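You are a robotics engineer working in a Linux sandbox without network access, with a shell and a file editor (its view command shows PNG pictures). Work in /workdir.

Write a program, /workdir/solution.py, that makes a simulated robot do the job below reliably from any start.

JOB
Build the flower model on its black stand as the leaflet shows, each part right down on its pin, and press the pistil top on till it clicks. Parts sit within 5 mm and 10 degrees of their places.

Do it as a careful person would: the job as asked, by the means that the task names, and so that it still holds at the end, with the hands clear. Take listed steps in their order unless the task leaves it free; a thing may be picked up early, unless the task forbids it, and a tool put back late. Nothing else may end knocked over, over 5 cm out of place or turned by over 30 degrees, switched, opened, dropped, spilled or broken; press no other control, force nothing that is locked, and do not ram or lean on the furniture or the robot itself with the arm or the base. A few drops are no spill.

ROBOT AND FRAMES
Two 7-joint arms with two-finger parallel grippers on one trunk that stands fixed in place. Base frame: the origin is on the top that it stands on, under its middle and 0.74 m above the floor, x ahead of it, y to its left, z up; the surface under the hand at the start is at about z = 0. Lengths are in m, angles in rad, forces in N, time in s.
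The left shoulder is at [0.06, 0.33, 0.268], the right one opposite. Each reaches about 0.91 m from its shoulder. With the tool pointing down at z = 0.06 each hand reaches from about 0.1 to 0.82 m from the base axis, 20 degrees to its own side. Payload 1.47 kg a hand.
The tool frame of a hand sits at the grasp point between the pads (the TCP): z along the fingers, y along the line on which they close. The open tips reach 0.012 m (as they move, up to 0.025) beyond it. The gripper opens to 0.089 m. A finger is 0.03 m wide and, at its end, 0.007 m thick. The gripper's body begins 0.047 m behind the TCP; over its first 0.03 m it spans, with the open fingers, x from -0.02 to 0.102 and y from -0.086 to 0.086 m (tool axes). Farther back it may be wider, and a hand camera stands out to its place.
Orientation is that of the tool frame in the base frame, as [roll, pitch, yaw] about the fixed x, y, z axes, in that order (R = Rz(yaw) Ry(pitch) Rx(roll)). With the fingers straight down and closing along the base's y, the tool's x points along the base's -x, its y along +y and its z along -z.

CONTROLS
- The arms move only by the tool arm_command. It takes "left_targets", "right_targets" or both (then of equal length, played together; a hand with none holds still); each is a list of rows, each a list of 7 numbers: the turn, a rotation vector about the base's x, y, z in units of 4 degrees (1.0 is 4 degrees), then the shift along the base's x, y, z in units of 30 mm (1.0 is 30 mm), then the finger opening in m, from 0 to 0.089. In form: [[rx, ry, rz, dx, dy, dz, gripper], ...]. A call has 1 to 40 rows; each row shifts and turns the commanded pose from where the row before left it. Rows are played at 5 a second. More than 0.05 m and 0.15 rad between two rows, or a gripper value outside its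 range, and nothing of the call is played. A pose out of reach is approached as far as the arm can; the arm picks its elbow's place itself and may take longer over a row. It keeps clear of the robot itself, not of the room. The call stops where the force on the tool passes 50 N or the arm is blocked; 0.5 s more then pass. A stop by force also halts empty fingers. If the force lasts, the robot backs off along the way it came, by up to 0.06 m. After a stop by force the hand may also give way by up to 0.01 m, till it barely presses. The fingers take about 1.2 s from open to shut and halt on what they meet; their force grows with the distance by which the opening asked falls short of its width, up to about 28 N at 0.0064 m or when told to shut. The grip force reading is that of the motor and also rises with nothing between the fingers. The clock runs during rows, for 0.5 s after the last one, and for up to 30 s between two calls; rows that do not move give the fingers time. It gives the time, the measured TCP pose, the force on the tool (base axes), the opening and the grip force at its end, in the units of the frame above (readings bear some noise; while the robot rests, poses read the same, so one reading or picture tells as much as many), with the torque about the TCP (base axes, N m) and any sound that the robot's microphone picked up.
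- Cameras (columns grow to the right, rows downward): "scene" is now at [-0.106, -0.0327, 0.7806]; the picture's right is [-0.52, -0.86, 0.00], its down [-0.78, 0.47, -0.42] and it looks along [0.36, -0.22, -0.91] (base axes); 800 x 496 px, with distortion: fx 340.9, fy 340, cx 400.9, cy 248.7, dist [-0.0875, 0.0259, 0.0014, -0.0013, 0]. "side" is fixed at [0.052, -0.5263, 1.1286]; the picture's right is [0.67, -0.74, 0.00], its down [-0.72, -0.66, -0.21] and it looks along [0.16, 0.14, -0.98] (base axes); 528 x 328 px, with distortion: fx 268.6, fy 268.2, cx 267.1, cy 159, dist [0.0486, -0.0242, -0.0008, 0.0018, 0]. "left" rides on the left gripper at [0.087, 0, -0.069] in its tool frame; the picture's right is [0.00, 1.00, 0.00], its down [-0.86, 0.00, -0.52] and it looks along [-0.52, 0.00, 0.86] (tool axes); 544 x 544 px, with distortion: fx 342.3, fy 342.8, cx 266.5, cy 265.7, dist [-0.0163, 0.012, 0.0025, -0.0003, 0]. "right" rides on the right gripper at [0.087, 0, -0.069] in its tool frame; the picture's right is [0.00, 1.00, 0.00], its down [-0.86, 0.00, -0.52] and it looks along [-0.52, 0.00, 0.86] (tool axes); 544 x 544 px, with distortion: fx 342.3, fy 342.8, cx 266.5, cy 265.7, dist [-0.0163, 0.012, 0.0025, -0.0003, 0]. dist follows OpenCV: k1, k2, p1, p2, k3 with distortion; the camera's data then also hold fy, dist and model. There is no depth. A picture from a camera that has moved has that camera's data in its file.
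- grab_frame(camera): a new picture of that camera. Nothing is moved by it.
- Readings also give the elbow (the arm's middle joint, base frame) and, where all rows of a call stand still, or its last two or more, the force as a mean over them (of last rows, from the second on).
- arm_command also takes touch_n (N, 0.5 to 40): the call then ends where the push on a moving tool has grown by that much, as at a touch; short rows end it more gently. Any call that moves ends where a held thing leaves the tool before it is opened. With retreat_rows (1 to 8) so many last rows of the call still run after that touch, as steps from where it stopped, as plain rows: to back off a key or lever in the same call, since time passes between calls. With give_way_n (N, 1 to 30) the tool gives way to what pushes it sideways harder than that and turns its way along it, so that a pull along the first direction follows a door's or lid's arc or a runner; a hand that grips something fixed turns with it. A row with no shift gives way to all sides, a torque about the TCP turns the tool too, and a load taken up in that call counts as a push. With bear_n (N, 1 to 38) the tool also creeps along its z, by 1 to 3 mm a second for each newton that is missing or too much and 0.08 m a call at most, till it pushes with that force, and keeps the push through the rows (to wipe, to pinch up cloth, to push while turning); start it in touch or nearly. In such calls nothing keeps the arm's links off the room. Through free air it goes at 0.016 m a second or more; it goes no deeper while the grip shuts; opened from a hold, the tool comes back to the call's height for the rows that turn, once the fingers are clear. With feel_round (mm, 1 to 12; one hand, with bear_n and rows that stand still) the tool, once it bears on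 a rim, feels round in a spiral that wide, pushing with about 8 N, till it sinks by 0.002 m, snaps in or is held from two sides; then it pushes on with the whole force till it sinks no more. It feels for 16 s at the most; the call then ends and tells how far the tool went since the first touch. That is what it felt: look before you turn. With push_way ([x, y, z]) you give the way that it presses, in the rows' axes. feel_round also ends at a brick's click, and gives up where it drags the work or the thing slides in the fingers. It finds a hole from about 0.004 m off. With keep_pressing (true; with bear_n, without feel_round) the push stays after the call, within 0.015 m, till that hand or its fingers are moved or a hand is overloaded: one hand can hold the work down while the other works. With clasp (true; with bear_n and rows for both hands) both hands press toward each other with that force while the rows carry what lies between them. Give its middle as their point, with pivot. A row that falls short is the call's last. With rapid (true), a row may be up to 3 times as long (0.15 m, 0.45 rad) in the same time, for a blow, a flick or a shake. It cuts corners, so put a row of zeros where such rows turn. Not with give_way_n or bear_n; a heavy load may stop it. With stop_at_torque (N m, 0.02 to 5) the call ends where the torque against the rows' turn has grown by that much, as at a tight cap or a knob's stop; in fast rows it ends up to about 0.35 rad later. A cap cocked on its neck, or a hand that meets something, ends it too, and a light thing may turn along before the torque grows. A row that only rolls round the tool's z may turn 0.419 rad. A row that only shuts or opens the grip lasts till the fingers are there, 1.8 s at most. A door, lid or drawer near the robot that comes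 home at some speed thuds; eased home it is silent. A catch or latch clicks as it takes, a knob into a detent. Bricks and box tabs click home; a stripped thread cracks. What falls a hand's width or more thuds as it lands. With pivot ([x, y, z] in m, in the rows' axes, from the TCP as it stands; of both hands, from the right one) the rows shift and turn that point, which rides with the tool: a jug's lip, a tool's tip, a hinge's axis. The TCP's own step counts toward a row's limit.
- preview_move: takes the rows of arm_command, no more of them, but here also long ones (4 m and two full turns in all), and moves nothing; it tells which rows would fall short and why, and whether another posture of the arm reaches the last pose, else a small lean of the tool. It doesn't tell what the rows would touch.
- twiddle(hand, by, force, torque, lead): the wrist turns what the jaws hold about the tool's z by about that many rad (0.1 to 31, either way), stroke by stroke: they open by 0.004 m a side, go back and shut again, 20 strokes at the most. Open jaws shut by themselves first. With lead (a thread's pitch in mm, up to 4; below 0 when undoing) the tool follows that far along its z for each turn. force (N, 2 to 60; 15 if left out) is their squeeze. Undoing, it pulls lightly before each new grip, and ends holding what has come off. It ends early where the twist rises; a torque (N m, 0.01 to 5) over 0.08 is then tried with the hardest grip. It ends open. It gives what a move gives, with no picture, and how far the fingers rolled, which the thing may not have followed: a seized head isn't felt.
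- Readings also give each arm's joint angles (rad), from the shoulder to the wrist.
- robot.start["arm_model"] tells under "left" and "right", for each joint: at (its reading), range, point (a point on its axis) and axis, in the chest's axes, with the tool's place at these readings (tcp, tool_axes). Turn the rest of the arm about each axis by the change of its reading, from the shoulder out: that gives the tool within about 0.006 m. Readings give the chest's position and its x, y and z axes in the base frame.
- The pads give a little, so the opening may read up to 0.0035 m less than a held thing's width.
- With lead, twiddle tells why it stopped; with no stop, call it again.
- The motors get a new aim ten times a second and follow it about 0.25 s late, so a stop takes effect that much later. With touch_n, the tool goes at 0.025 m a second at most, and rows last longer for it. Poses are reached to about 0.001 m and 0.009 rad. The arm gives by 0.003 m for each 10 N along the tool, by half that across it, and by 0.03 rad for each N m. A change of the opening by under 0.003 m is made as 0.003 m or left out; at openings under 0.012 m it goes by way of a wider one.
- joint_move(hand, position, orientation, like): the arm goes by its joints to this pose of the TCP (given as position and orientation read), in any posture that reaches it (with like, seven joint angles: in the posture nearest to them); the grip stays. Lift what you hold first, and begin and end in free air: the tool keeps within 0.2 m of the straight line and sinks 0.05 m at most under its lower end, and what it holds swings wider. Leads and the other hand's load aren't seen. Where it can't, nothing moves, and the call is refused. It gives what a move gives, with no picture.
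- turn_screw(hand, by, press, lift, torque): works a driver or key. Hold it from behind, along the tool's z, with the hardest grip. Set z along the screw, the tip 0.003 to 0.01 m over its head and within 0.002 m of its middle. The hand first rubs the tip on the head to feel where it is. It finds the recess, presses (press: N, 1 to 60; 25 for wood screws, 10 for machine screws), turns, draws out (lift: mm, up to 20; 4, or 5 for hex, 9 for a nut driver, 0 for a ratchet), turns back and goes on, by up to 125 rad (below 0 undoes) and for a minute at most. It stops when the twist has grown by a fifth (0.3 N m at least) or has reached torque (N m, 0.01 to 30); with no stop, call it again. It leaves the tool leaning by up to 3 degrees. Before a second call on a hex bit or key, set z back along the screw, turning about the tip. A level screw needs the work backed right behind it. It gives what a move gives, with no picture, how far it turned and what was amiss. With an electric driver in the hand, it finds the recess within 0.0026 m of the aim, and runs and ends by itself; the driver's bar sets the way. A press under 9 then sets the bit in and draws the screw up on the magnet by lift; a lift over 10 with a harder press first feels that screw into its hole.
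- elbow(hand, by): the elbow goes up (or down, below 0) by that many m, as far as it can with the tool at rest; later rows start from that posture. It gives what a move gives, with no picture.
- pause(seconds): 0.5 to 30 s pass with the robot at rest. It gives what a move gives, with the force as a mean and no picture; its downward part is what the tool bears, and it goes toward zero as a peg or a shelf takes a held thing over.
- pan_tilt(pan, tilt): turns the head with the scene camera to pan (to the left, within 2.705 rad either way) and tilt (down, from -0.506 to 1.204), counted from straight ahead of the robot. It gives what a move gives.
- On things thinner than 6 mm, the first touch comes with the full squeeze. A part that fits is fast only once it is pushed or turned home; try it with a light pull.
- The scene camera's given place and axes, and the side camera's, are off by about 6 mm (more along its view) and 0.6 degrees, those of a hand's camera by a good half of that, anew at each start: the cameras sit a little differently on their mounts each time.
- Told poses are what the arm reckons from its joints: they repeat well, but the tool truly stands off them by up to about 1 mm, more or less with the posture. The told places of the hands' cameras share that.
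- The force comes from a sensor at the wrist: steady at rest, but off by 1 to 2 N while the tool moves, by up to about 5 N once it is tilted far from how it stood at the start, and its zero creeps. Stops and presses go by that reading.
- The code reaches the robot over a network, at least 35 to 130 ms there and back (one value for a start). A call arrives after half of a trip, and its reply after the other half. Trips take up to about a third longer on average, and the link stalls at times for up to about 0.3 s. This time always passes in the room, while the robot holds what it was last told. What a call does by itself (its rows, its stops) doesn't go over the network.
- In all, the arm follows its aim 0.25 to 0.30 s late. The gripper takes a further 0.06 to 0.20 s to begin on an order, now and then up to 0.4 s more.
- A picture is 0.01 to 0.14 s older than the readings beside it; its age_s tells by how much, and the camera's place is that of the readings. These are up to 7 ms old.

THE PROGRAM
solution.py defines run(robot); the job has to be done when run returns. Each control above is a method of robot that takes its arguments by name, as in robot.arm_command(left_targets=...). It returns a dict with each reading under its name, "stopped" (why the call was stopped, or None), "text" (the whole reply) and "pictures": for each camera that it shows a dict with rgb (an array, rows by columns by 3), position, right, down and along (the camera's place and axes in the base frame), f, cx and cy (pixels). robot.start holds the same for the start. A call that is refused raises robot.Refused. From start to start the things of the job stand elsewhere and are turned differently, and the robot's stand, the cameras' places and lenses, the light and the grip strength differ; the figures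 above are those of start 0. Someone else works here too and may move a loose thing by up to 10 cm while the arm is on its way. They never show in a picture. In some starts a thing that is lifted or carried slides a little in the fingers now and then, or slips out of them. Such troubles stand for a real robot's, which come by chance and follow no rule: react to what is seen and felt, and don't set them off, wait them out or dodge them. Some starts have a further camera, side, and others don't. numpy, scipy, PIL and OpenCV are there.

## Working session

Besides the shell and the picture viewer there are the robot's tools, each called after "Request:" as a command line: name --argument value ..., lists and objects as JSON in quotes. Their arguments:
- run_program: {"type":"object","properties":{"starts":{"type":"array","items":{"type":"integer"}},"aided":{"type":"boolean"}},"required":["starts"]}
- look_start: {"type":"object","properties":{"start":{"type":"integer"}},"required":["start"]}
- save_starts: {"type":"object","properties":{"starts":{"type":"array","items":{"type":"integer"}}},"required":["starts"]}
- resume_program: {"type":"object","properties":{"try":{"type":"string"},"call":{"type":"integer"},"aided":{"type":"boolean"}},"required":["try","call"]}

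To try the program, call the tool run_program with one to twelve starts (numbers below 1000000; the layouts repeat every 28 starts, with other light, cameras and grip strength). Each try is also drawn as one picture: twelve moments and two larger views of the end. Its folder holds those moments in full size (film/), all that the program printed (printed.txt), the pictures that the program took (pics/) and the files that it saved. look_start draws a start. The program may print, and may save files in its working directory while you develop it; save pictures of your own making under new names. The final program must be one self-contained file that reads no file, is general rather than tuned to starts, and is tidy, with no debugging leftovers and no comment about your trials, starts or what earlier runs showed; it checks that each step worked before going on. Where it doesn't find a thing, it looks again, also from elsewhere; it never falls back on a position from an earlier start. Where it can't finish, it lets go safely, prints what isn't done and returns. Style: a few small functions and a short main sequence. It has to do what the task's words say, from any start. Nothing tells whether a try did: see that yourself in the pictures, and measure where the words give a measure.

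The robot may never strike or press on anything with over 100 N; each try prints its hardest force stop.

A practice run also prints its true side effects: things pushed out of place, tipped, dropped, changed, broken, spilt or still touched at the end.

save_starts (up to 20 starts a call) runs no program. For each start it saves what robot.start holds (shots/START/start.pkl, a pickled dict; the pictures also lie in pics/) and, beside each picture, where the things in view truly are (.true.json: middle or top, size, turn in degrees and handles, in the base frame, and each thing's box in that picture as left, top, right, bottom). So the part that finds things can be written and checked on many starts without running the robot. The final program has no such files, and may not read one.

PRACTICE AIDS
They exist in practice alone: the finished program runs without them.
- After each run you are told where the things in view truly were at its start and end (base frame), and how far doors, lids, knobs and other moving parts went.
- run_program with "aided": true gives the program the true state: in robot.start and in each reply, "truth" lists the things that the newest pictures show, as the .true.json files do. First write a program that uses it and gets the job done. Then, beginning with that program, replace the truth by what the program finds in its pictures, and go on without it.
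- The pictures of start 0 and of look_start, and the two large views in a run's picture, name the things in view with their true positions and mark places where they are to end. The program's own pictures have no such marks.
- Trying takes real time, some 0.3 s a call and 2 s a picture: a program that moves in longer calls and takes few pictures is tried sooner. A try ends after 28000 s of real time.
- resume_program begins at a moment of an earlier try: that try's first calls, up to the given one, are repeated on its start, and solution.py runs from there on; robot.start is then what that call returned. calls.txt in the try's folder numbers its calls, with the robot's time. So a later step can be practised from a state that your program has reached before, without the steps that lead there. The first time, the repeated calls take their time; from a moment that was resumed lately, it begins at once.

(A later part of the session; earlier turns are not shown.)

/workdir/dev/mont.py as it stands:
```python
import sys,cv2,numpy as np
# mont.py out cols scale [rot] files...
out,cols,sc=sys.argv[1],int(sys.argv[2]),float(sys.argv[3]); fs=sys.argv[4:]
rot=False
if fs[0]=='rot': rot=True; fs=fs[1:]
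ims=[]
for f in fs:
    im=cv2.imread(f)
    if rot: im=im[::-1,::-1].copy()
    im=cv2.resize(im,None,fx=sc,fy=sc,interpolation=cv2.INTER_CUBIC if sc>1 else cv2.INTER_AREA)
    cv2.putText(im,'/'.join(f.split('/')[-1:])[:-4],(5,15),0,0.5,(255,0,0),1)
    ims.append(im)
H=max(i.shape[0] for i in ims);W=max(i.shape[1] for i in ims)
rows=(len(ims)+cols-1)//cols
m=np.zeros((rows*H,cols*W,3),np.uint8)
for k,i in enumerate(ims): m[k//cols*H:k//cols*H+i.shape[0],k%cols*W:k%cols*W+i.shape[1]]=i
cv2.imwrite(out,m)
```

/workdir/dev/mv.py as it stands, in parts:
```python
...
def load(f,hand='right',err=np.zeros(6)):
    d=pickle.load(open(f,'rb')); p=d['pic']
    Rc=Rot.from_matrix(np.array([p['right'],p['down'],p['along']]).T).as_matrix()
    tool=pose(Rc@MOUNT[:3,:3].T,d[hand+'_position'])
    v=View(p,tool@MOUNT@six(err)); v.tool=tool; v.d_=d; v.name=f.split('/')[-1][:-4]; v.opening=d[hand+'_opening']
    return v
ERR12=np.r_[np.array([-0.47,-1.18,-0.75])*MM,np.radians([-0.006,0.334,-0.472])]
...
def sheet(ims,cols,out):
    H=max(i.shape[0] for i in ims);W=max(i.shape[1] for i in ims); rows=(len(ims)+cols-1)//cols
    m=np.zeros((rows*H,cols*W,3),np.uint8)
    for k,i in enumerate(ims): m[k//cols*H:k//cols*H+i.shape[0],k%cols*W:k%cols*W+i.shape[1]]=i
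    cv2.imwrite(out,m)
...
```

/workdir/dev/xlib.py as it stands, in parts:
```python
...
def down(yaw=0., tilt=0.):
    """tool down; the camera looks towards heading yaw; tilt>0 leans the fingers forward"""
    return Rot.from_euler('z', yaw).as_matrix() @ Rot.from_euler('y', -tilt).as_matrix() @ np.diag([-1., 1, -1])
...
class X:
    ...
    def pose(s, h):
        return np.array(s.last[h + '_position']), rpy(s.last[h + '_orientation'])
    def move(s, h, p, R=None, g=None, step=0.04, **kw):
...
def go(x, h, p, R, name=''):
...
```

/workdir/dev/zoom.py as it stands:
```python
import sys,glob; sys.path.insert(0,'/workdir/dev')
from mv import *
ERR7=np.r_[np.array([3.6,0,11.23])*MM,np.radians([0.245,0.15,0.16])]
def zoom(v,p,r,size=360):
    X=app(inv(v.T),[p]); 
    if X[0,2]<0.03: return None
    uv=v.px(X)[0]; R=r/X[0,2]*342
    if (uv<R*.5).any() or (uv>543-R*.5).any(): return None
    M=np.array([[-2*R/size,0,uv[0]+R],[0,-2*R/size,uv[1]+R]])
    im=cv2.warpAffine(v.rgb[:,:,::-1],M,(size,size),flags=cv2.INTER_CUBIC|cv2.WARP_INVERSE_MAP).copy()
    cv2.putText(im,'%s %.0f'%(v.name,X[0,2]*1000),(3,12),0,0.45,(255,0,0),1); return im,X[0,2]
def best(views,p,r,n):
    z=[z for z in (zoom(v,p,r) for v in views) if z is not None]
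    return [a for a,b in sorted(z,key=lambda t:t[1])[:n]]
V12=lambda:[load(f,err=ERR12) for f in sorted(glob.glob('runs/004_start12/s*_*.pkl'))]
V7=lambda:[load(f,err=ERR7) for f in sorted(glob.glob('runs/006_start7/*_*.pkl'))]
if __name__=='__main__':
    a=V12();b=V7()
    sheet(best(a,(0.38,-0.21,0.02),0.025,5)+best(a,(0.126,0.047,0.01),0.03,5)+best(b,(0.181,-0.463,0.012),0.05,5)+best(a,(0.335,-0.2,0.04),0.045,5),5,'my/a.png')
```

Request:
run_program --starts '[12]'

```text
start 12: the program ran to its end; ended at 92 s after 94 calls; force stops 0; side effects: none; picture: runs/007_start12/film.png
truly, at the start (base frame, m): flower model stand middle [0.318, 0.051, 0.058], turned -178.0 degrees; model leaf middle [0.367, 0.478, 0.029], turned -5.0 degrees; model leaf middle [0.241, -0.328, 0.009], turned 110.0 degrees; narrow sepal middle [0.271, -0.228, 0.02], turned 29.0 degrees; model petal middle [0.254, 0.489, 0.036], turned -5.0 degrees; stamen middle [0.331, -0.111, 0.042], turned -89.0 degrees; narrow sepal middle [0.418, -0.164, 0.027], turned 1.0 degrees; model petal middle [0.246, 0.406, 0.036], turned -5.0 degrees; stamen middle [0.332, -0.15, 0.042], turned -89.0 degrees; narrow sepal middle [0.377, -0.32, 0.014], turned 88.0 degrees; model petal middle [0.184, 0.274, 0.011], turned -169.0 degrees; stamen middle [0.333, -0.189, 0.042], turned -89.0 degrees; narrow sepal middle [0.42, -0.248, 0.02], turned -82.0 degrees; model petal middle [0.361, 0.395, 0.036], turned -5.0 degrees; stamen middle [0.334, -0.228, 0.042], turned -89.0 degrees; narrow sepal middle [0.093, -0.027, 0.01], turned -141.0 degrees
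truly, at the end (base frame, m): flower model stand middle [0.317, 0.05, 0.058], turned -179.0 degrees; model leaf middle [0.367, 0.478, 0.029], turned -5.0 degrees; model leaf middle [0.241, -0.328, 0.009], turned 110.0 degrees; narrow sepal middle [0.27, -0.228, 0.02], turned 30.0 degrees; model petal middle [0.254, 0.489, 0.036], turned -5.0 degrees; stamen middle [0.33, -0.111, 0.042], turned -89.0 degrees; narrow sepal middle [0.374, -0.023, 0.092], turned -54.0 degrees; model petal middle [0.246, 0.406, 0.036], turned -5.0 degrees; stamen middle [0.331, -0.15, 0.042], turned -89.0 degrees; narrow sepal middle [0.377, -0.32, 0.014], turned 88.0 degrees; model petal middle [0.184, 0.274, 0.011], turned -169.0 degrees; stamen middle [0.332, -0.189, 0.042], turned -89.0 degrees; narrow sepal middle [0.419, -0.248, 0.02], turned -81.0 degrees; model petal middle [0.361, 0.395, 0.036], turned -5.0 degrees; stamen middle [0.333, -0.228, 0.042], turned -89.0 degrees; narrow sepal middle [0.093, -0.027, 0.01], turned -141.0 degrees
hand): the force on the tool changed by as much as was asked; the commanded pose now lies on the row's line, as far along as the tool got 64.0
(2, 0) [ 1.9  0.2 20.2] [ 1.7  0.3 17.6] [0.1 0.  0.6] stopped in row 4 (right hand): the force on the tool changed by as much as was asked; the commanded pose now lies on the row's line, as far along as the tool got 67.7
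(-2, 0) [-2.5  0.3 20.3] [-2.8  0.7 17.7] [0.2 0.1 0.4] stopped in row 3 (right hand): the force on the tool changed by as much as was asked; the commanded pose now lies on the row's line, as far along as the tool got 71.3
(0, 3) [-0.   2.9 19.8] [ 0.4  3.5 17.6] [-0.1  0.1  0.8] stopped in row 4 (right hand): the force on the tool changed by as much as was asked; the commanded pose now lies on the row's line, as far along as the tool got 75.2
(0, -3) [ 0.3 -3.3 19.2] [ 1.1 -2.4 13.7] [2.4 1.  1. ] stopped in row 6 (right hand): the force on the tool changed by as much as was asked; the commanded pose now lies on the row's line, as far along as the tool got 79.3
(3, 0) [ 3.4  0.2 20.1] [ 2.7  0.4 17.3] [0.  0.  0.4] stopped in row 3 (right hand): the force on the tool changed by as much as was asked; the commanded pose now lies on the row's line, as far along as the tool got 83.0
(-3, 0) [-2.   0.2 20.1] [-2.4  0.4 17.6] [ 0.  -0.1  0.6] stopped in row 3 (right hand): the force on the tool changed by as much as was asked; the commanded pose now lies on the row's line, as far along as the tool got 86.6
clock: 89.9
left_position: [0.3001, 0.4498, 0.3603]
left_orientation: [-3.14, 0.002, -3.142]
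left_ft_force: [0.1, 0.0, -0.1]
left_wrist_torque: [0.01, 0.01, 0.01]
left_opening: 0.0887
left_grip_force: 0.0
left_joint angles: [-0.389, -0.705, -0.049, 2.262, -0.028, 1.583, 2.714]
left_elbow: [-0.08, 0.275, 0.5249]
right_position: [0.3504, 0.0083, 0.1227]
right_orientation: [-3.138, 0.0, 2.23]
right_ft_force: [-0.8, -0.7, 1.2]
right_wrist_torque: [-0.03, -0.01, -0.01]
right_opening: 0.0132
right_grip_force: 25.2
right_joint angles: [0.661, 0.073, 0.202, 2.281, -0.019, 0.792, -1.354]
right_elbow: [0.111, -0.277, 0.556]
right joints allow a turn about the tool's z of: [4.363, -1.745]
chest position: [-0.0002, -0.0, 0.2681]
chest axes: [[1.0, 0.0, 0.0], [0.0, 1.0, 0.0], [0.0, 0.0, 1.0]]
head pan, tilt: [0.241, 1.136]
stopped in row 6 (right hand): the force on the tool changed by as much as was asked; the commanded pose now lies on the row's line, as far along as the tool got
grip right 0.022 0.022 0.1 91.3
```

```bash
cd /workdir && grep -v "^left\|^chest\|^head\|elbow\|joint" runs/007_start12/printed.txt | cut -c1-150 | head -70; cd runs/007_start12; python ../../dev/mont.py ../../my/a.png 4 0.85 rot pre.png held.png lifted.png under0.png under1.png over.png try_0_0.png done.png
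```

```text
move left [0.3  0.45 0.36] err [-0.0004  0.0001 -0.0001] 0.1 None [0.826, -1.082, -0.628, 2.208, -0.574, 1.869, -2.833]
grip right 0.022 0.022 0.0 5.7
move right [ 0.3823 -0.1647  0.0745] err [-0.0003 -0.0001  0.0002] 0.15 None [0.557, -0.068, -0.084, 2.623, -0.012, 0.588, -2.679]
move right [ 0.3823 -0.1647  0.0445] err [ 0.0003  0.0002 -0.0002] 0.09 None [0.555, 0.026, -0.08, 2.635, 0.002, 0.48, -2.69]
clock: 9.1
right_position: [0.3826, -0.1645, 0.0443]
right_orientation: [-3.14, 0.0, -3.121]
right_ft_force: [-0.1, 0.0, 0.1]
right_wrist_torque: [-0.01, -0.01, 0.0]
right_opening: 0.022
right_grip_force: 0.0
move right [ 0.3823 -0.1647  0.0445] err [ 0.0003  0.0001 -0.0003] 0.09 None [0.555, 0.026, -0.08, 2.637, 0.002, 0.48, -2.69]
clock: 11.3
right_position: [0.3825, -0.1646, 0.0443]
right_orientation: [-3.14, 0.0, -3.121]
right_ft_force: [-0.2, -0.1, 0.1]
right_mean force: [-0.13, -0.1, 0.08]
right_wrist_torque: [0.0, -0.01, 0.01]
right_opening: 0.0127
right_grip_force: 25.9
lift t 12.2 p [0.3825, -0.1649, 0.0499] F [1.9, 0.6, -0.1] T [0.01, -0.05, 0.0] w 0.0127 26.1 None
lift t 13.0 p [0.3816, -0.1652, 0.0534] F [1.2, -0.1, -0.6] T [-0.01, -0.04, 0.0] w 0.0127 25.9 None
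lift t 13.7 p [0.3824, -0.1647, 0.0602] F [-0.1, -0.1, -0.2] T [0.02, -0.01, 0.0] w 0.0127 25.7 None
lift t 14.5 p [0.382, -0.1637, 0.0649] F [0.0, 0.0, 0.0] T [0.0, 0.0, 0.0] w 0.0127 25.5 None
move right [ 0.3823 -0.1647  0.2445] err [ 0.0001 -0.0007  0.    ] 0.3 None [0.548, -0.37, -0.068, 2.36, -0.026, 1.157, -2.669]
 refused it found no way there; nothing moved
solution.py:110: UserWarning: Gimbal lock detected. Setting third angle to zero since it is not possible to uniquely determine all angles.
  return go(x, h, np.array(target) - al * dist - R @ CAMP, R)
move right [0.3507 0.0082 0.1257] err [-0.      0.0004 -0.0003] 0.18 None [0.688, 0.068, 0.176, 2.281, -0.017, 0.796, -1.36]
(0, 0) [ 0.8  0.  20.9] [ 1.2  0.1 13.5] [ 0.6 -0.4  0.3] stopped in row 6 (right hand): the force on the tool changed by as much as was asked; the co
(0, 1) [ 0.5  1.1 20.2] [ 0.1  0.5 15.2] [ 1.5 -0.5  0.5] stopped in row 5 (right hand): the force on the tool changed by as much as was asked; the co
(0, -1) [-0.6 -1.3 19.5] [0.8 0.1 0.6] [ 0.8 -0.1  0.7] stopped in row 11 (right hand): the force on the tool changed by as much as was asked; the com
(1, 0) [ 0.8  0.4 21. ] [ 0.5  0.5 17.4] [0.1 0.1 0.8] stopped in row 4 (right hand): the force on the tool changed by as much as was asked; the comma
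(-1, 0) [-0.8 -0.  20.2] [-1.   0.  17.4] [-0.2 -0.2  0.3] stopped in row 4 (right hand): the force on the tool changed by as much as was asked; the c
(0, 2) [-0.2  1.9 19.6] [-0.1  2.1 17.6] [0.1 0.1 0.5] stopped in row 3 (right hand): the force on the tool changed by as much as was asked; the comma
(0, -2) [-0.5 -2.1 19.5] [ 0.7 -1.5 13.9] [1.9 0.4 0.7] stopped in row 6 (right hand): the force on the tool changed by as much as was asked; the comm
(2, 0) [ 1.9  0.2 20.2] [ 1.7  0.3 17.6] [0.1 0.  0.6] stopped in row 4 (right hand): the force on the tool changed by as much as was asked; the comma
(-2, 0) [-2.5  0.3 20.3] [-2.8  0.7 17.7] [0.2 0.1 0.4] stopped in row 3 (right hand): the force on the tool changed by as much as was asked; the comm
(0, 3) [-0.   2.9 19.8] [ 0.4  3.5 17.6] [-0.1  0.1  0.8] stopped in row 4 (right hand): the force on the tool changed by as much as was asked; the co
(0, -3) [ 0.3 -3.3 19.2] [ 1.1 -2.4 13.7] [2.4 1.  1. ] stopped in row 6 (right hand): the force on the tool changed by as much as was asked; the comm
(3, 0) [ 3.4  0.2 20.1] [ 2.7  0.4 17.3] [0.  0.  0.4] stopped in row 3 (right hand): the force on the tool changed by as much as was asked; the comma
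(-3, 0) [-2.   0.2 20.1] [-2.4  0.4 17.6] [ 0.  -0.1  0.6] stopped in row 3 (right hand): the force on the tool changed by as much as was asked; the c
clock: 89.9
right_position: [0.3504, 0.0083, 0.1227]
right_orientation: [-3.138, 0.0, 2.23]
right_ft_force: [-0.8, -0.7, 1.2]
right_wrist_torque: [-0.03, -0.01, -0.01]
right_opening: 0.0132
right_grip_force: 25.2
stopped in row 6 (right hand): the force on the tool changed by as much as was asked; the commanded pose now lies on the row's line, as far along as t
grip right 0.022 0.022 0.1 91.3[ WARN:0@0.073] global loadsave.cpp:275 findDecoder imread_('under0.png'): can't open/read file: check file path/integrity
Traceback (most recent call last):
  File "/workdir/runs/007_start12/../../dev/mont.py", line 9, in <module>
    if rot: im=im[::-1,::-1].copy()
               ~~^^^^^^^^^^^
TypeError: 'NoneType' object is not subscriptable
```

View /workdir/my/a.png

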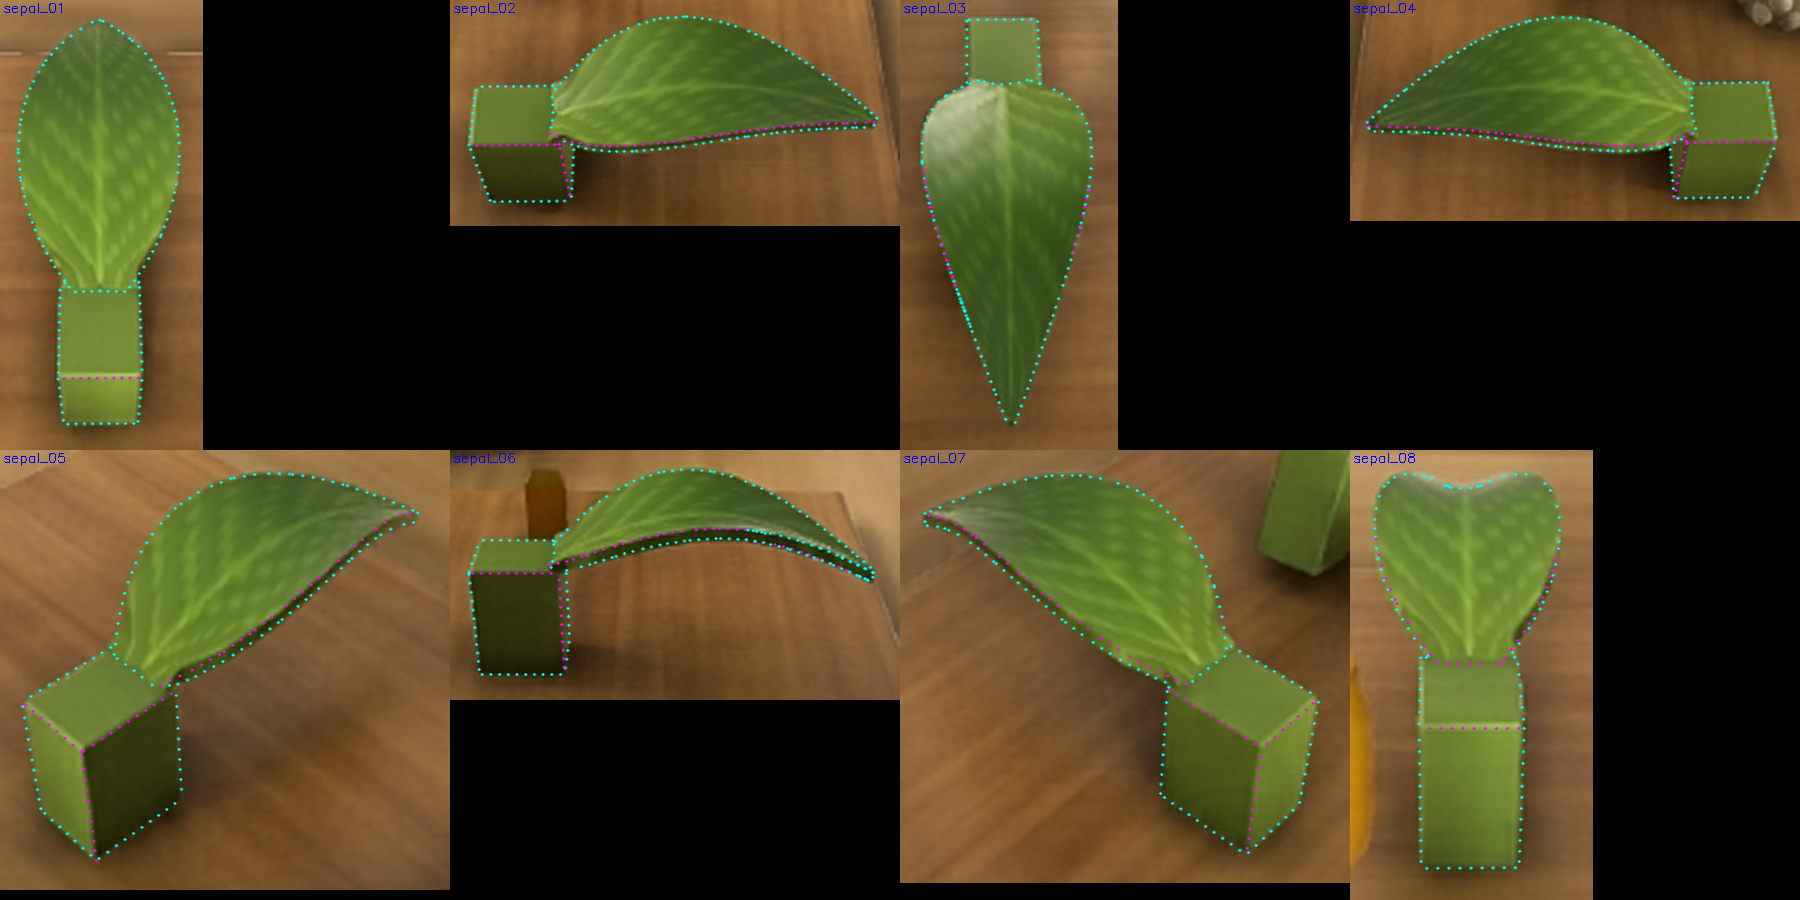

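```bash
cd /workdir/runs/007_start12; python ../../dev/mont.py ../../my/a.png 4 0.85 rot pre.png held.png lifted.png under1.png over.png try_0_0.png try_0_-1.png done.png
```

```text
(no output)
```

View /workdir/my/a.png

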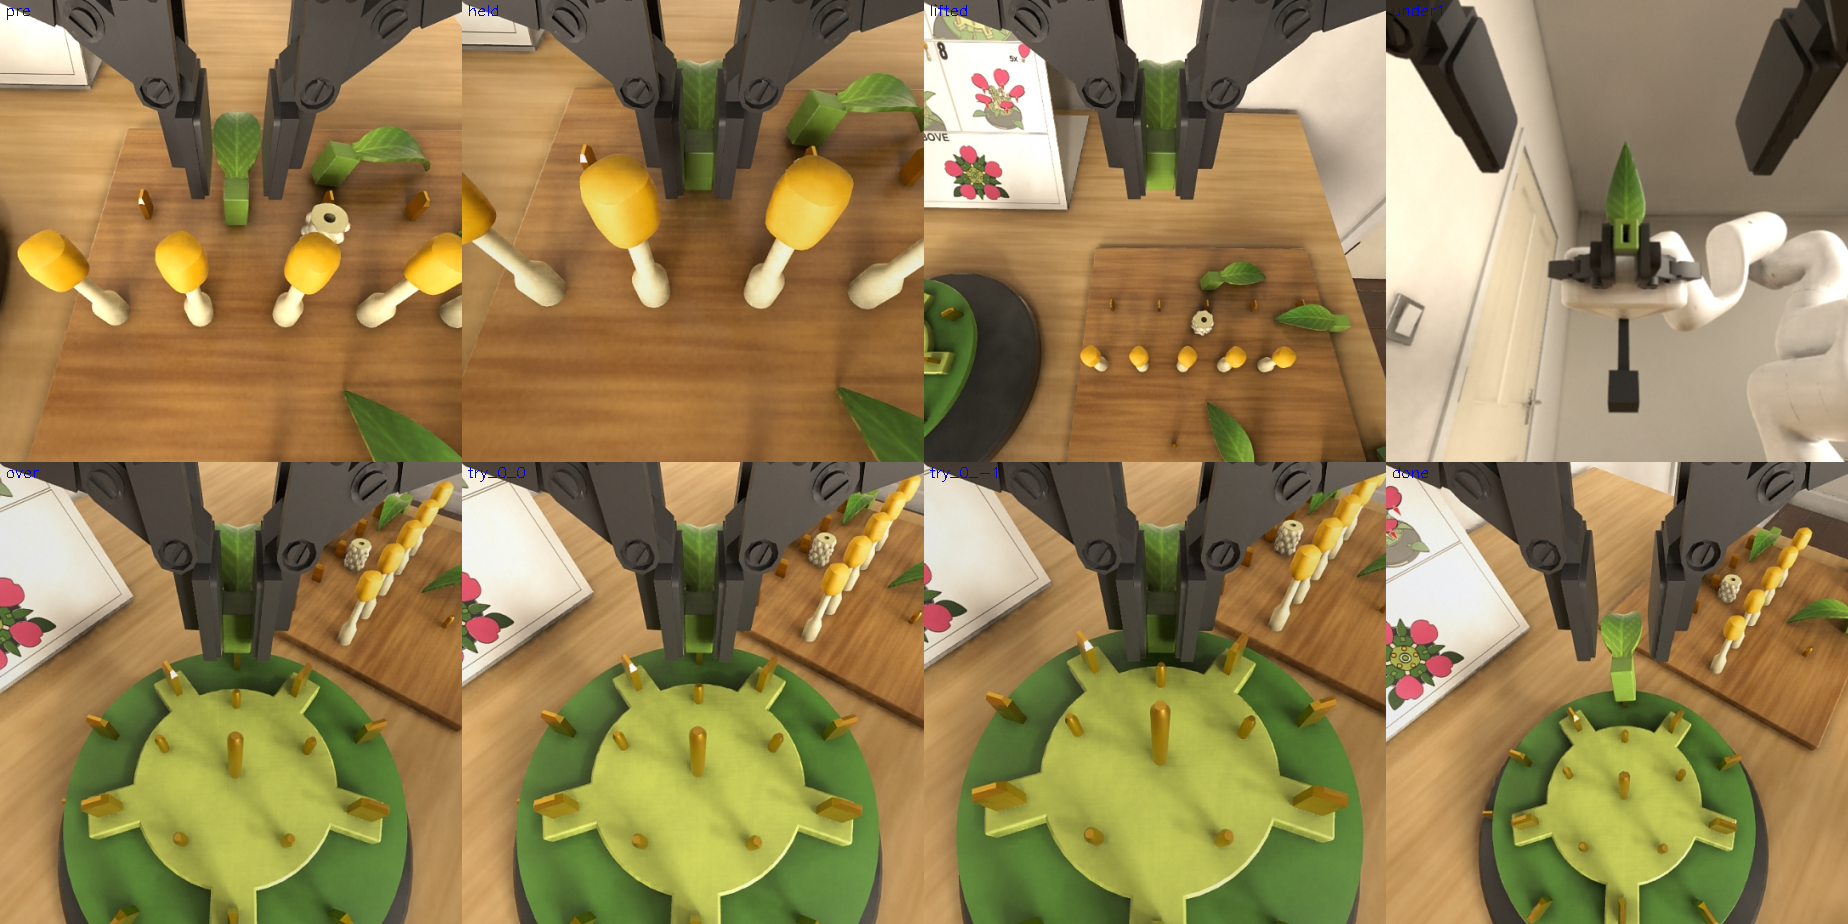

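```bash
cd /workdir && python - <<'E'
import sys; sys.path.insert(0,'dev')
from zoom import *
im=cv2.imread('runs/007_start12/under1.png')
a=cv2.resize(im[235:300,230:295],None,fx=12,fy=12,interpolation=cv2.INTER_CUBIC)
a=(255*(a/255.)**0.6).astype(np.uint8)
v=load('runs/004_start12/sepal_06.pkl',err=ERR12)
b=zoom(v,(0.3893,-0.203,0.018),0.016,780)[0]
v=load('runs/007_start12/try_0_-1.pkl',err=ERR12)
c=zoom(v,(0.3176,0.0508,0.09),0.045,780)[0]
sheet([a,b,c],3,'my/a.png')
E
```

```text
(no output)
```

View /workdir/my/a.png

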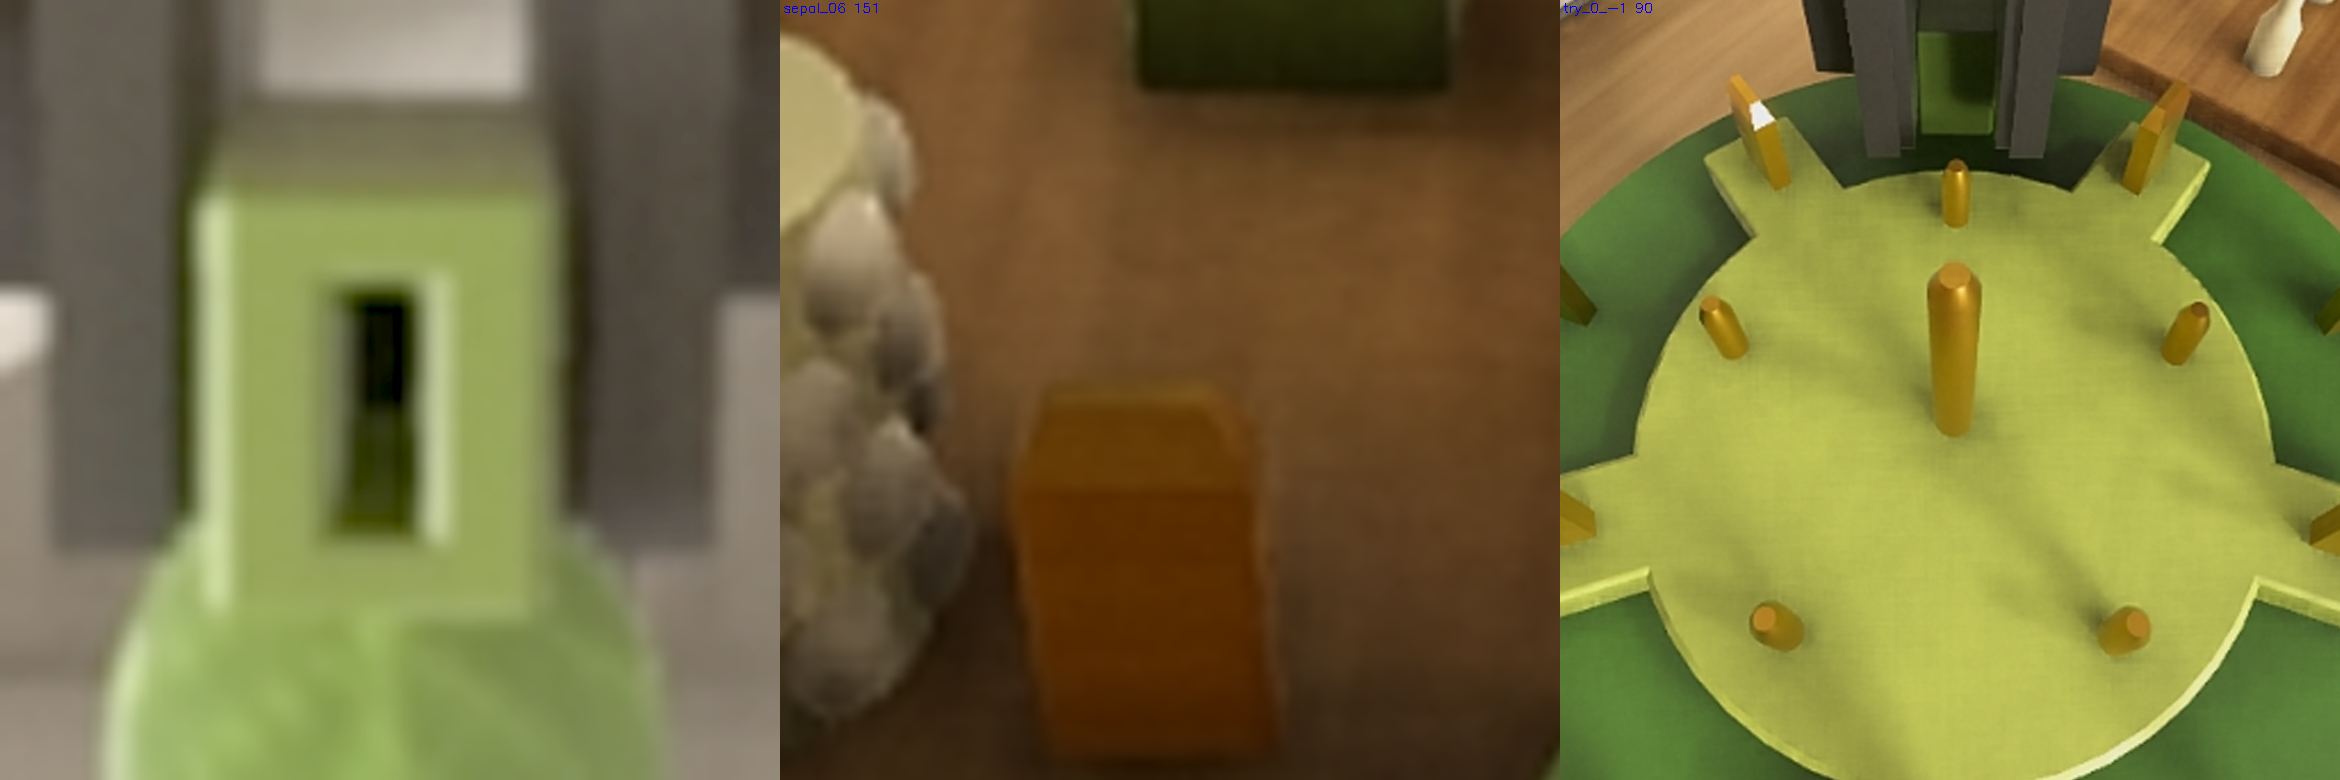

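```bash
cd /workdir && cat > dev/exp2.py <<'E'
def run(robot):
    x = X(robot); h = 'right'
    x.move('left', [0.30, 0.45, 0.36], down(0))
    go(x, h, [0.35, -0.1, 0.25], down(-0.5))
    p0, R0 = x.pose(h); cmd = np.array([0.35, -0.1, 0.25]) - p0
    print('after joint move', (cmd * 1e3).round(1))
    def step(d, n=1, hold=0, **kw):
        nonlocal cmd
        d = np.array(d) * 1e-3; cmd = cmd + d
        t = x.last['clock']
        x.last = robot.arm_command(right_targets=[[0, 0, 0] + list(d / n / 0.03) + [0.0887]] * n + [[0, 0, 0, 0, 0, 0, 0.0887]] * hold, **kw)
        p, R = x.pose(h)
        print(d * 1e3, n, hold, kw, 'meas', ((p - p0) * 1e3).round(1), 'meas-cmd', ((p - p0 - cmd) * 1e3).round(1), np.degrees(Rot.from_matrix(R @ down(-0.5).T).as_rotvec()).round(2), round(x.last['clock'] - t, 1))
    step([0, 0, 0]); step([0, 0, 0], 5)
    for k in range(4): step([0.3, 0, 0])
    for k in range(4): step([0, 0.5, 0])
    for k in range(3): step([-1, 0, 0])
    step([0, 0, 0]); step([0, 0, 0], 5)
    for k in range(4): step([0, 0, -5])
    for k in range(4): step([0, 0, 5])
    for k in range(2): step([0, 0, -5], 1, 4)
    for k in range(2): step([0, 0, -20], 10)
    for k in range(2): step([0, 0, 20], 10, touch_n=5)
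    for k in range(2): step([0, 0, -20], 1, touch_n=5)
    for k in range(2): step([0, 30, 0], 1)
    for k in range(2): step([30, 0, 0], 1, 3)
    for k in range(2): step([0, 0, 20], 5, give_way_n=2)
    step([0, 0, 0], 5)
E
cat dev/xlib.py dev/exp2.py > solution.py
```

```text
(no output)
```

Request:
run_program --starts '[12]'

```text
start 12: the program ran to its end; ended at 49 s after 40 calls; force stops 0; side effects: none; picture: runs/008_start12/film.png
truly, at the start (base frame, m): flower model stand middle [0.318, 0.051, 0.058], turned -178.0 degrees; model leaf middle [0.367, 0.478, 0.029], turned -5.0 degrees; model leaf middle [0.241, -0.328, 0.009], turned 110.0 degrees; narrow sepal middle [0.271, -0.228, 0.02], turned 29.0 degrees; model petal middle [0.254, 0.489, 0.036], turned -5.0 degrees; stamen middle [0.331, -0.111, 0.042], turned -89.0 degrees; narrow sepal middle [0.418, -0.164, 0.027], turned 1.0 degrees; model petal middle [0.246, 0.406, 0.036], turned -5.0 degrees; stamen middle [0.332, -0.15, 0.042], turned -89.0 degrees; narrow sepal middle [0.377, -0.32, 0.014], turned 88.0 degrees; model petal middle [0.184, 0.274, 0.011], turned -169.0 degrees; stamen middle [0.333, -0.189, 0.042], turned -89.0 degrees; narrow sepal middle [0.42, -0.248, 0.02], turned -82.0 degrees; model petal middle [0.361, 0.395, 0.036], turned -5.0 degrees; stamen middle [0.334, -0.228, 0.042], turned -89.0 degrees; narrow sepal middle [0.093, -0.027, 0.01], turned -141.0 degrees
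truly, at the end (base frame, m): flower model stand middle [0.318, 0.051, 0.058], turned -178.0 degrees; model leaf middle [0.367, 0.478, 0.029], turned -5.0 degrees; model leaf middle [0.241, -0.328, 0.009], turned 110.0 degrees; narrow sepal middle [0.271, -0.228, 0.02], turned 29.0 degrees; model petal middle [0.254, 0.489, 0.036], turned -5.0 degrees; stamen middle [0.331, -0.111, 0.042], turned -89.0 degrees; narrow sepal middle [0.418, -0.164, 0.027], turned 1.0 degrees; model petal middle [0.246, 0.406, 0.036], turned -5.0 degrees; stamen middle [0.332, -0.15, 0.042], turned -89.0 degrees; narrow sepal middle [0.377, -0.32, 0.014], turned 88.0 degrees; model petal middle [0.184, 0.274, 0.011], turned -169.0 degrees; stamen middle [0.333, -0.189, 0.042], turned -89.0 degrees; narrow sepal middle [0.42, -0.248, 0.02], turned -82.0 degrees; model petal middle [0.361, 0.395, 0.036], turned -5.0 degrees; stamen middle [0.334, -0.228, 0.042], turned -89.0 degrees; narrow sepal middle [0.093, -0.027, 0.01], turned -141.0 degrees
 -0.2] meas-cmd [ 0.3  0.  -0.1] [-0.13  0.2  -0.03] 0.8
[0. 0. 0.] 1 0 {} meas [-1.5  1.6 -0.2] meas-cmd [ 0.3 -0.1 -0.1] [-0.13  0.2  -0.03] 0.8
[0. 0. 0.] 5 0 {} meas [-1.5  1.6 -0.2] meas-cmd [ 0.3 -0.1 -0.1] [-0.13  0.2  -0.03] 1.6
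[ 0.  0. -5.] 1 0 {} meas [-1.9  1.8 -5.3] meas-cmd [-0.1  0.1 -0.2] [-0.13  0.2  -0.03] 0.7
[ 0.  0. -5.] 1 0 {} meas [ -1.8   1.6 -10.6] meas-cmd [ 0.  -0.1 -0.5] [-0.23  0.25 -0.03] 0.8
[ 0.  0. -5.] 1 0 {} meas [ -1.3   1.7 -15. ] meas-cmd [0.5 0.  0.1] [-0.18  0.1  -0.03] 0.8
[ 0.  0. -5.] 1 0 {} meas [ -1.8   1.6 -20.4] meas-cmd [ 0.  -0.1 -0.3] [-0.23  0.25 -0.03] 0.7
[0. 0. 5.] 1 0 {} meas [ -1.8   1.4 -14.9] meas-cmd [ 0.  -0.3  0.2] [-0.18  0.1  -0.03] 0.8
[0. 0. 5.] 1 0 {} meas [ -2.3   1.2 -10.3] meas-cmd [-0.5 -0.5 -0.2] [-0.23  0.25 -0.03] 0.8
[0. 0. 5.] 1 0 {} meas [-1.9  1.2 -4.6] meas-cmd [-0.1 -0.5  0.5] [-0.18  0.1  -0.03] 0.8
[0. 0. 5.] 1 0 {} meas [-2.1  1.   0. ] meas-cmd [-0.3 -0.7  0.1] [-0.13  0.2  -0.03] 0.8
[ 0.  0. -5.] 1 4 {} meas [-1.6  1.8 -4.6] meas-cmd [0.2 0.1 0.5] [-0.13  0.2  -0.03] 1.5
[ 0.  0. -5.] 1 4 {} meas [-1.7  1.6 -9.9] meas-cmd [ 0.1 -0.1  0.2] [-0.13  0.2  -0.03] 1.6
[  0.   0. -20.] 10 0 {} meas [ -1.7   1.7 -30.2] meas-cmd [ 0.1  0.  -0.1] [-0.23  0.25 -0.03] 2.6
[  0.   0. -20.] 10 0 {} meas [ -2.    1.5 -50.5] meas-cmd [-0.2 -0.2 -0.4] [-0.23  0.25 -0.03] 2.6
[ 0.  0. 20.] 10 0 {'touch_n': 5} meas [ -1.6   1.5 -29.9] meas-cmd [ 0.2 -0.2  0.2] [-0.13  0.2  -0.03] 2.5
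[ 0.  0. 20.] 10 0 {'touch_n': 5} meas [ -1.9   1.6 -10. ] meas-cmd [-0.1 -0.1  0.1] [-0.13  0.2  -0.03] 2.6
[  0.   0. -20.] 1 0 {'touch_n': 5} meas [ -1.8   1.7 -29.9] meas-cmd [0.  0.  0.2] [-0.23  0.25 -0.03] 1.4
[  0.   0. -20.] 1 0 {'touch_n': 5} meas [ -1.8   1.8 -50.5] meas-cmd [ 0.   0.1 -0.4] [-0.23  0.25 -0.03] 1.4
[ 0. 30.  0.] 1 0 {} meas [ -2.1  31.9 -50.1] meas-cmd [-0.3  0.2  0. ] [-0.23  0.25 -0.03] 0.9
[ 0. 30.  0.] 1 0 {} meas [ -2.1  61.7 -50.1] meas-cmd [-0.3  0.   0. ] [-0.28  0.15 -0.03] 0.8
[30.  0.  0.] 1 3 {} meas [ 28.4  61.6 -50.4] meas-cmd [ 0.2 -0.1 -0.3] [-0.13  0.2  -0.03] 1.4
[30.  0.  0.] 1 3 {} meas [ 58.6  61.3 -50. ] meas-cmd [ 0.4 -0.4  0.1] [-0.13  0.2  -0.03] 1.3
[ 0.  0. 20.] 5 0 {'give_way_n': 2} meas [ 58.6  61.2 -30.4] meas-cmd [ 0.4 -0.5 -0.3] [-0.13  0.2  -0.03] 1.6
[ 0.  0. 20.] 5 0 {'give_way_n': 2} meas [ 58.5  61.6 -10.4] meas-cmd [ 0.3 -0.1 -0.3] [-0.13  0.2  -0.03] 1.6
[0. 0. 0.] 5 0 {} meas [ 58.5  61.6 -10.6] meas-cmd [ 0.3 -0.1 -0.5] [-0.13  0.2  -0.03] 1.6
```

```bash
cd /workdir && cat runs/008_start12/printed.txt | head -24
```

```text
move left [0.3  0.45 0.36] err [-0.0007  0.0001 -0.0002] 0.1 None [0.826, -1.084, -0.628, 2.208, -0.574, 1.871, -2.833]
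after joint move [ 0.  -0.3 -0.1]
[0. 0. 0.] 1 0 {} meas [0. 0. 0.] meas-cmd [0.  0.3 0.1] [-0.13  0.2  -0.03] 0.7
[0. 0. 0.] 5 0 {} meas [0.1 0.  0. ] meas-cmd [0.1 0.3 0.1] [-0.13  0.2  -0.03] 1.6
[0.3 0.  0. ] 1 0 {} meas [0.1 0.  0. ] meas-cmd [-0.2  0.3  0.1] [-0.13  0.2  -0.03] 0.8
[0.3 0.  0. ] 1 0 {} meas [0.1 0.  0. ] meas-cmd [-0.5  0.3  0.1] [-0.13  0.2  -0.03] 0.8
[0.3 0.  0. ] 1 0 {} meas [ 1.3 -0.7  0.2] meas-cmd [ 0.4 -0.4  0.3] [-0.13  0.2  -0.03] 0.7
[0.3 0.  0. ] 1 0 {} meas [ 1.3 -0.6  0.2] meas-cmd [ 0.1 -0.3  0.3] [-0.13  0.2  -0.03] 0.8
[0.  0.5 0. ] 1 0 {} meas [ 0.9  0.4 -0.1] meas-cmd [-0.3  0.2  0. ] [-0.13  0.2  -0.03] 0.8
[0.  0.5 0. ] 1 0 {} meas [ 0.9  0.3 -0.1] meas-cmd [-0.3 -0.4  0. ] [-0.13  0.2  -0.03] 0.8
[0.  0.5 0. ] 1 0 {} meas [0.5 1.5 0. ] meas-cmd [-0.7  0.3  0.1] [-0.13  0.2  -0.03] 0.7
[0.  0.5 0. ] 1 0 {} meas [0.6 1.4 0. ] meas-cmd [-0.6 -0.3  0.1] [-0.13  0.2  -0.03] 0.8
[-1.  0.  0.] 1 0 {} meas [0.6 1.4 0. ] meas-cmd [ 0.4 -0.3  0.1] [-0.13  0.2  -0.03] 1.0
[-1.  0.  0.] 1 0 {} meas [-0.6  2.1 -0.3] meas-cmd [ 0.2  0.4 -0.2] [-0.13  0.2  -0.03] 0.7
[-1.  0.  0.] 1 0 {} meas [-1.5  1.7 -0.2] meas-cmd [ 0.3  0.  -0.1] [-0.13  0.2  -0.03] 0.8
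[0. 0. 0.] 1 0 {} meas [-1.5  1.6 -0.2] meas-cmd [ 0.3 -0.1 -0.1] [-0.13  0.2  -0.03] 0.8
[0. 0. 0.] 5 0 {} meas [-1.5  1.6 -0.2] meas-cmd [ 0.3 -0.1 -0.1] [-0.13  0.2  -0.03] 1.6
[ 0.  0. -5.] 1 0 {} meas [-1.9  1.8 -5.3] meas-cmd [-0.1  0.1 -0.2] [-0.13  0.2  -0.03] 0.7
[ 0.  0. -5.] 1 0 {} meas [ -1.8   1.6 -10.6] meas-cmd [ 0.  -0.1 -0.5] [-0.23  0.25 -0.03] 0.8
[ 0.  0. -5.] 1 0 {} meas [ -1.3   1.7 -15. ] meas-cmd [0.5 0.  0.1] [-0.18  0.1  -0.03] 0.8
[ 0.  0. -5.] 1 0 {} meas [ -1.8   1.6 -20.4] meas-cmd [ 0.  -0.1 -0.3] [-0.23  0.25 -0.03] 0.7
[0. 0. 5.] 1 0 {} meas [ -1.8   1.4 -14.9] meas-cmd [ 0.  -0.3  0.2] [-0.18  0.1  -0.03] 0.8
[0. 0. 5.] 1 0 {} meas [ -2.3   1.2 -10.3] meas-cmd [-0.5 -0.5 -0.2] [-0.23  0.25 -0.03] 0.8
[0. 0. 5.] 1 0 {} meas [-1.9  1.2 -4.6] meas-cmd [-0.1 -0.5  0.5] [-0.18  0.1  -0.03] 0.8
```

```bash
cd /workdir
python - <<'E'
import pickle,json,glob,numpy as np
s=pickle.load(open('shots/12/start.pkl','rb'))
print([k for k in s])
for h in('left','right'):
    m=s['arm_model'][h]
    for k,v in m.items(): print(h,k,v)
for S in range(14):
    s=pickle.load(open(f'shots/{S}/start.pkl','rb'))
    T={}
    for f in glob.glob(f'shots/{S}/pics/*.true.json'):
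        for t in json.load(open(f))['things']: T[tuple(t['centre'])]=t
    st=[t for t in T.values() if 'stand' in t['name']]
    near=[(t['name'].split()[-1],t['centre'][:2],int(t['yaw']),t['tilt'],round(min(np.hypot(t['centre'][0]-.06,abs(t['centre'][1])-.33),9),3)) for t in T.values() if np.hypot(t['centre'][0]-.06,abs(t['centre'][1])-.33)<0.21 and t['name']!='stamen']
    print(S,st[0]['centre'][:2] if st else None,len(T),s['chest position'],s['left_position'],s['right_position'],near)
E
```

```text
['stopped', 'text', 'clock', 'left_position', 'left_orientation', 'left_ft_force', 'left_wrist_torque', 'left_opening', 'left_grip_force', 'left_joint angles', 'left_elbow', 'right_position', 'right_orientation', 'right_ft_force', 'right_wrist_torque', 'right_opening', 'right_grip_force', 'right_joint angles', 'right_elbow', 'chest position', 'chest axes', 'head pan, tilt', 'pictures', 'arm_model']
left at [1.11387, -0.40631, -0.62343, 2.12965, -0.23841, 1.35507, -2.559]
left range [[-3.05433, 3.05433], [-2.02458, 2.05949], [-3.05433, 3.05433], [-0.05236, 3.15905], [-3.05433, 3.05433], [-1.65806, 3.10669], [-3.05433, 3.05433]]
left point [[0.06, 0.33, 0.0], [0.06, 0.33, 0.0], [0.0089, 0.4339, 0.2692], [0.0537, 0.4123, 0.286], [0.3566, 0.2347, 0.286], [0.3566, 0.2347, 0.286], [0.42, 0.193, 0.1889]]
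left axis [[0.0, 0.0, -1.0], [0.8974, 0.4411, 0.0], [0.1744, -0.3547, -0.9186], [0.492, 0.8395, -0.2308], [-0.8157, 0.5371, 0.2149], [0.55, 0.8352, -0.0001], [0.0008, -0.0005, 1.0]]
left slides [False, False, False, False, False, False, False]
left tcp [0.4199, 0.1931, 0.0391]
left tool_axes [[-1.0, -0.0003, 0.0008], [-0.0002, 1.0, 0.0005], [-0.0008, 0.0005, -1.0]]
right at [0.84875, -0.27471, -0.18309, 2.08689, -0.05131, 1.32558, -2.45812]
right range [[-3.05433, 3.05433], [-2.02458, 2.05949], [-3.05433, 3.05433], [-0.05236, 3.15905], [-3.05433, 3.05433], [-1.65806, 3.10669], [-3.05433, 3.05433]]
right point [[0.06, -0.33, 0.0], [0.06, -0.33, 0.0], [0.0075, -0.3896, 0.2821], [0.0475, -0.3587, 0.2961], [0.3219, -0.1397, 0.2879], [0.3219, -0.1397, 0.2879], [0.3808, -0.0917, 0.1908]]
right axis [[0.0, 0.0, 1.0], [-0.7504, 0.661, 0.0], [-0.1793, -0.2035, 0.9625], [-0.622, 0.7814, 0.0494], [0.7514, 0.6135, -0.2431], [-0.6325, 0.7746, -0.0003], [-0.0001, -0.0005, -1.0]]
right slides [False, False, False, False, False, False, False]
right tcp [0.3807, -0.0918, 0.041]
right tool_axes [[-1.0, -0.0014, 0.0001], [-0.0014, 1.0, -0.0005], [-0.0001, -0.0005, -1.0]]
0 [0.367, -0.257] 16 [0.0001, 0.0, 0.2682] [0.3171, -0.051, 0.3689] [0.0695, -0.7303, 0.2944] []
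1 [0.318, -0.122] 16 [-0.0, 0.0, 0.2679] [0.318, -0.04, 0.3676] [0.3733, -0.4524, 0.2979] [('sepal', [0.114, -0.188], -142, 17, np.float64(0.152)), ('petal', [0.25, 0.248], 128, 38, np.float64(0.207)), ('sepal', [0.146, -0.461], 173, 17, np.float64(0.157))]
2 [0.315, -0.26] 16 [-0.0001, 0.0002, 0.268] [0.3855, -0.0695, 0.34] [0.0684, -0.7304, 0.3287] [('petal', [0.119, -0.159], -101, 32, np.float64(0.181)), ('sepal', [0.175, -0.492], -97, 78, np.float64(0.199))]
3 [0.325, -0.435] 16 [-0.0002, -0.0001, 0.2681] [0.4632, -0.011, 0.3167] [0.0683, -0.7299, 0.2968] [('petal', [0.043, -0.202], 122, 32, np.float64(0.129)), ('sepal', [0.11, -0.468], 105, 17, np.float64(0.147))]
4 [0.343, -0.042] 16 [0.0002, -0.0001, 0.268] [0.3849, 0.0711, 0.327] [0.3594, -0.2909, 0.3559] [('sepal', [0.243, -0.251], -124, 17, np.float64(0.199))]
5 [0.302, -0.089] 16 [-0.0, -0.0, 0.268] [0.4623, 0.0185, 0.3663] [0.5498, -0.3294, 0.2162] [('petal', [0.187, 0.346], -3, 29, np.float64(0.128)), ('sepal', [0.189, -0.248], 54, 17, np.float64(0.153))]
6 [0.308, -0.392] 16 [-0.0, -0.0, 0.268] [0.3887, -0.0478, 0.3357] [0.0685, -0.7306, 0.3146] [('petal', [0.219, -0.217], 5, 2, np.float64(0.195))]
7 [0.333, -0.254] 16 [-0.0001, 0.0001, 0.268] [0.3164, -0.0478, 0.3686] [0.0685, -0.7301, 0.3682] []
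8 [0.22, -0.106] 16 [-0.0001, 0.0001, 0.2679] [0.3895, -0.0401, 0.3083] [0.0801, -0.7299, 0.3037] [('petal', [0.223, 0.289], 59, 38, np.float64(0.168)), ('sepal', [0.04, -0.206], 174, 17, np.float64(0.126))]
9 [0.347, -0.191] 16 [-0.0, -0.0001, 0.2681] [0.4612, -0.0344, 0.2392] [0.3331, -0.4913, 0.3661] [('petal', [0.21, 0.251], -21, 26, np.float64(0.17)), ('sepal', [0.094, -0.212], 154, 17, np.float64(0.123))]
10 [0.246, 0.013] 16 [0.0, 0.0, 0.2681] [0.4192, 0.1964, 0.2828] [0.4342, -0.3301, 0.2823] [('leaf', [0.198, -0.406], 137, 49, np.float64(0.158)), ('petal', [0.076, 0.208], -79, 32, np.float64(0.123))]
11 [0.337, -0.226] 16 [0.0001, 0.0002, 0.2679] [0.4628, -0.0101, 0.2701] [0.0683, -0.7305, 0.2818] [('petal', [0.129, 0.136], 177, 38, np.float64(0.206))]
12 [0.318, 0.051] 16 [-0.0002, -0.0, 0.2681] [0.4198, 0.1931, 0.307] [0.3808, -0.0918, 0.3091] [('leaf', [0.241, -0.328], 110, 49, np.float64(0.181)), ('petal', [0.246, 0.406], -5, 2, np.float64(0.201)), ('petal', [0.184, 0.274], -169, 38, np.float64(0.136))]
13 [0.315, 0.04] 16 [0.0, -0.0, 0.2681] [0.4244, 0.1853, 0.2831] [0.3764, -0.1082, 0.3183] [('leaf', [0.182, -0.258], 166, 25, np.float64(0.142)), ('petal', [0.262, 0.343], -10, 2, np.float64(0.202)), ('petal', [0.248, 0.261], -10, 2, np.float64(0.2))]
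```

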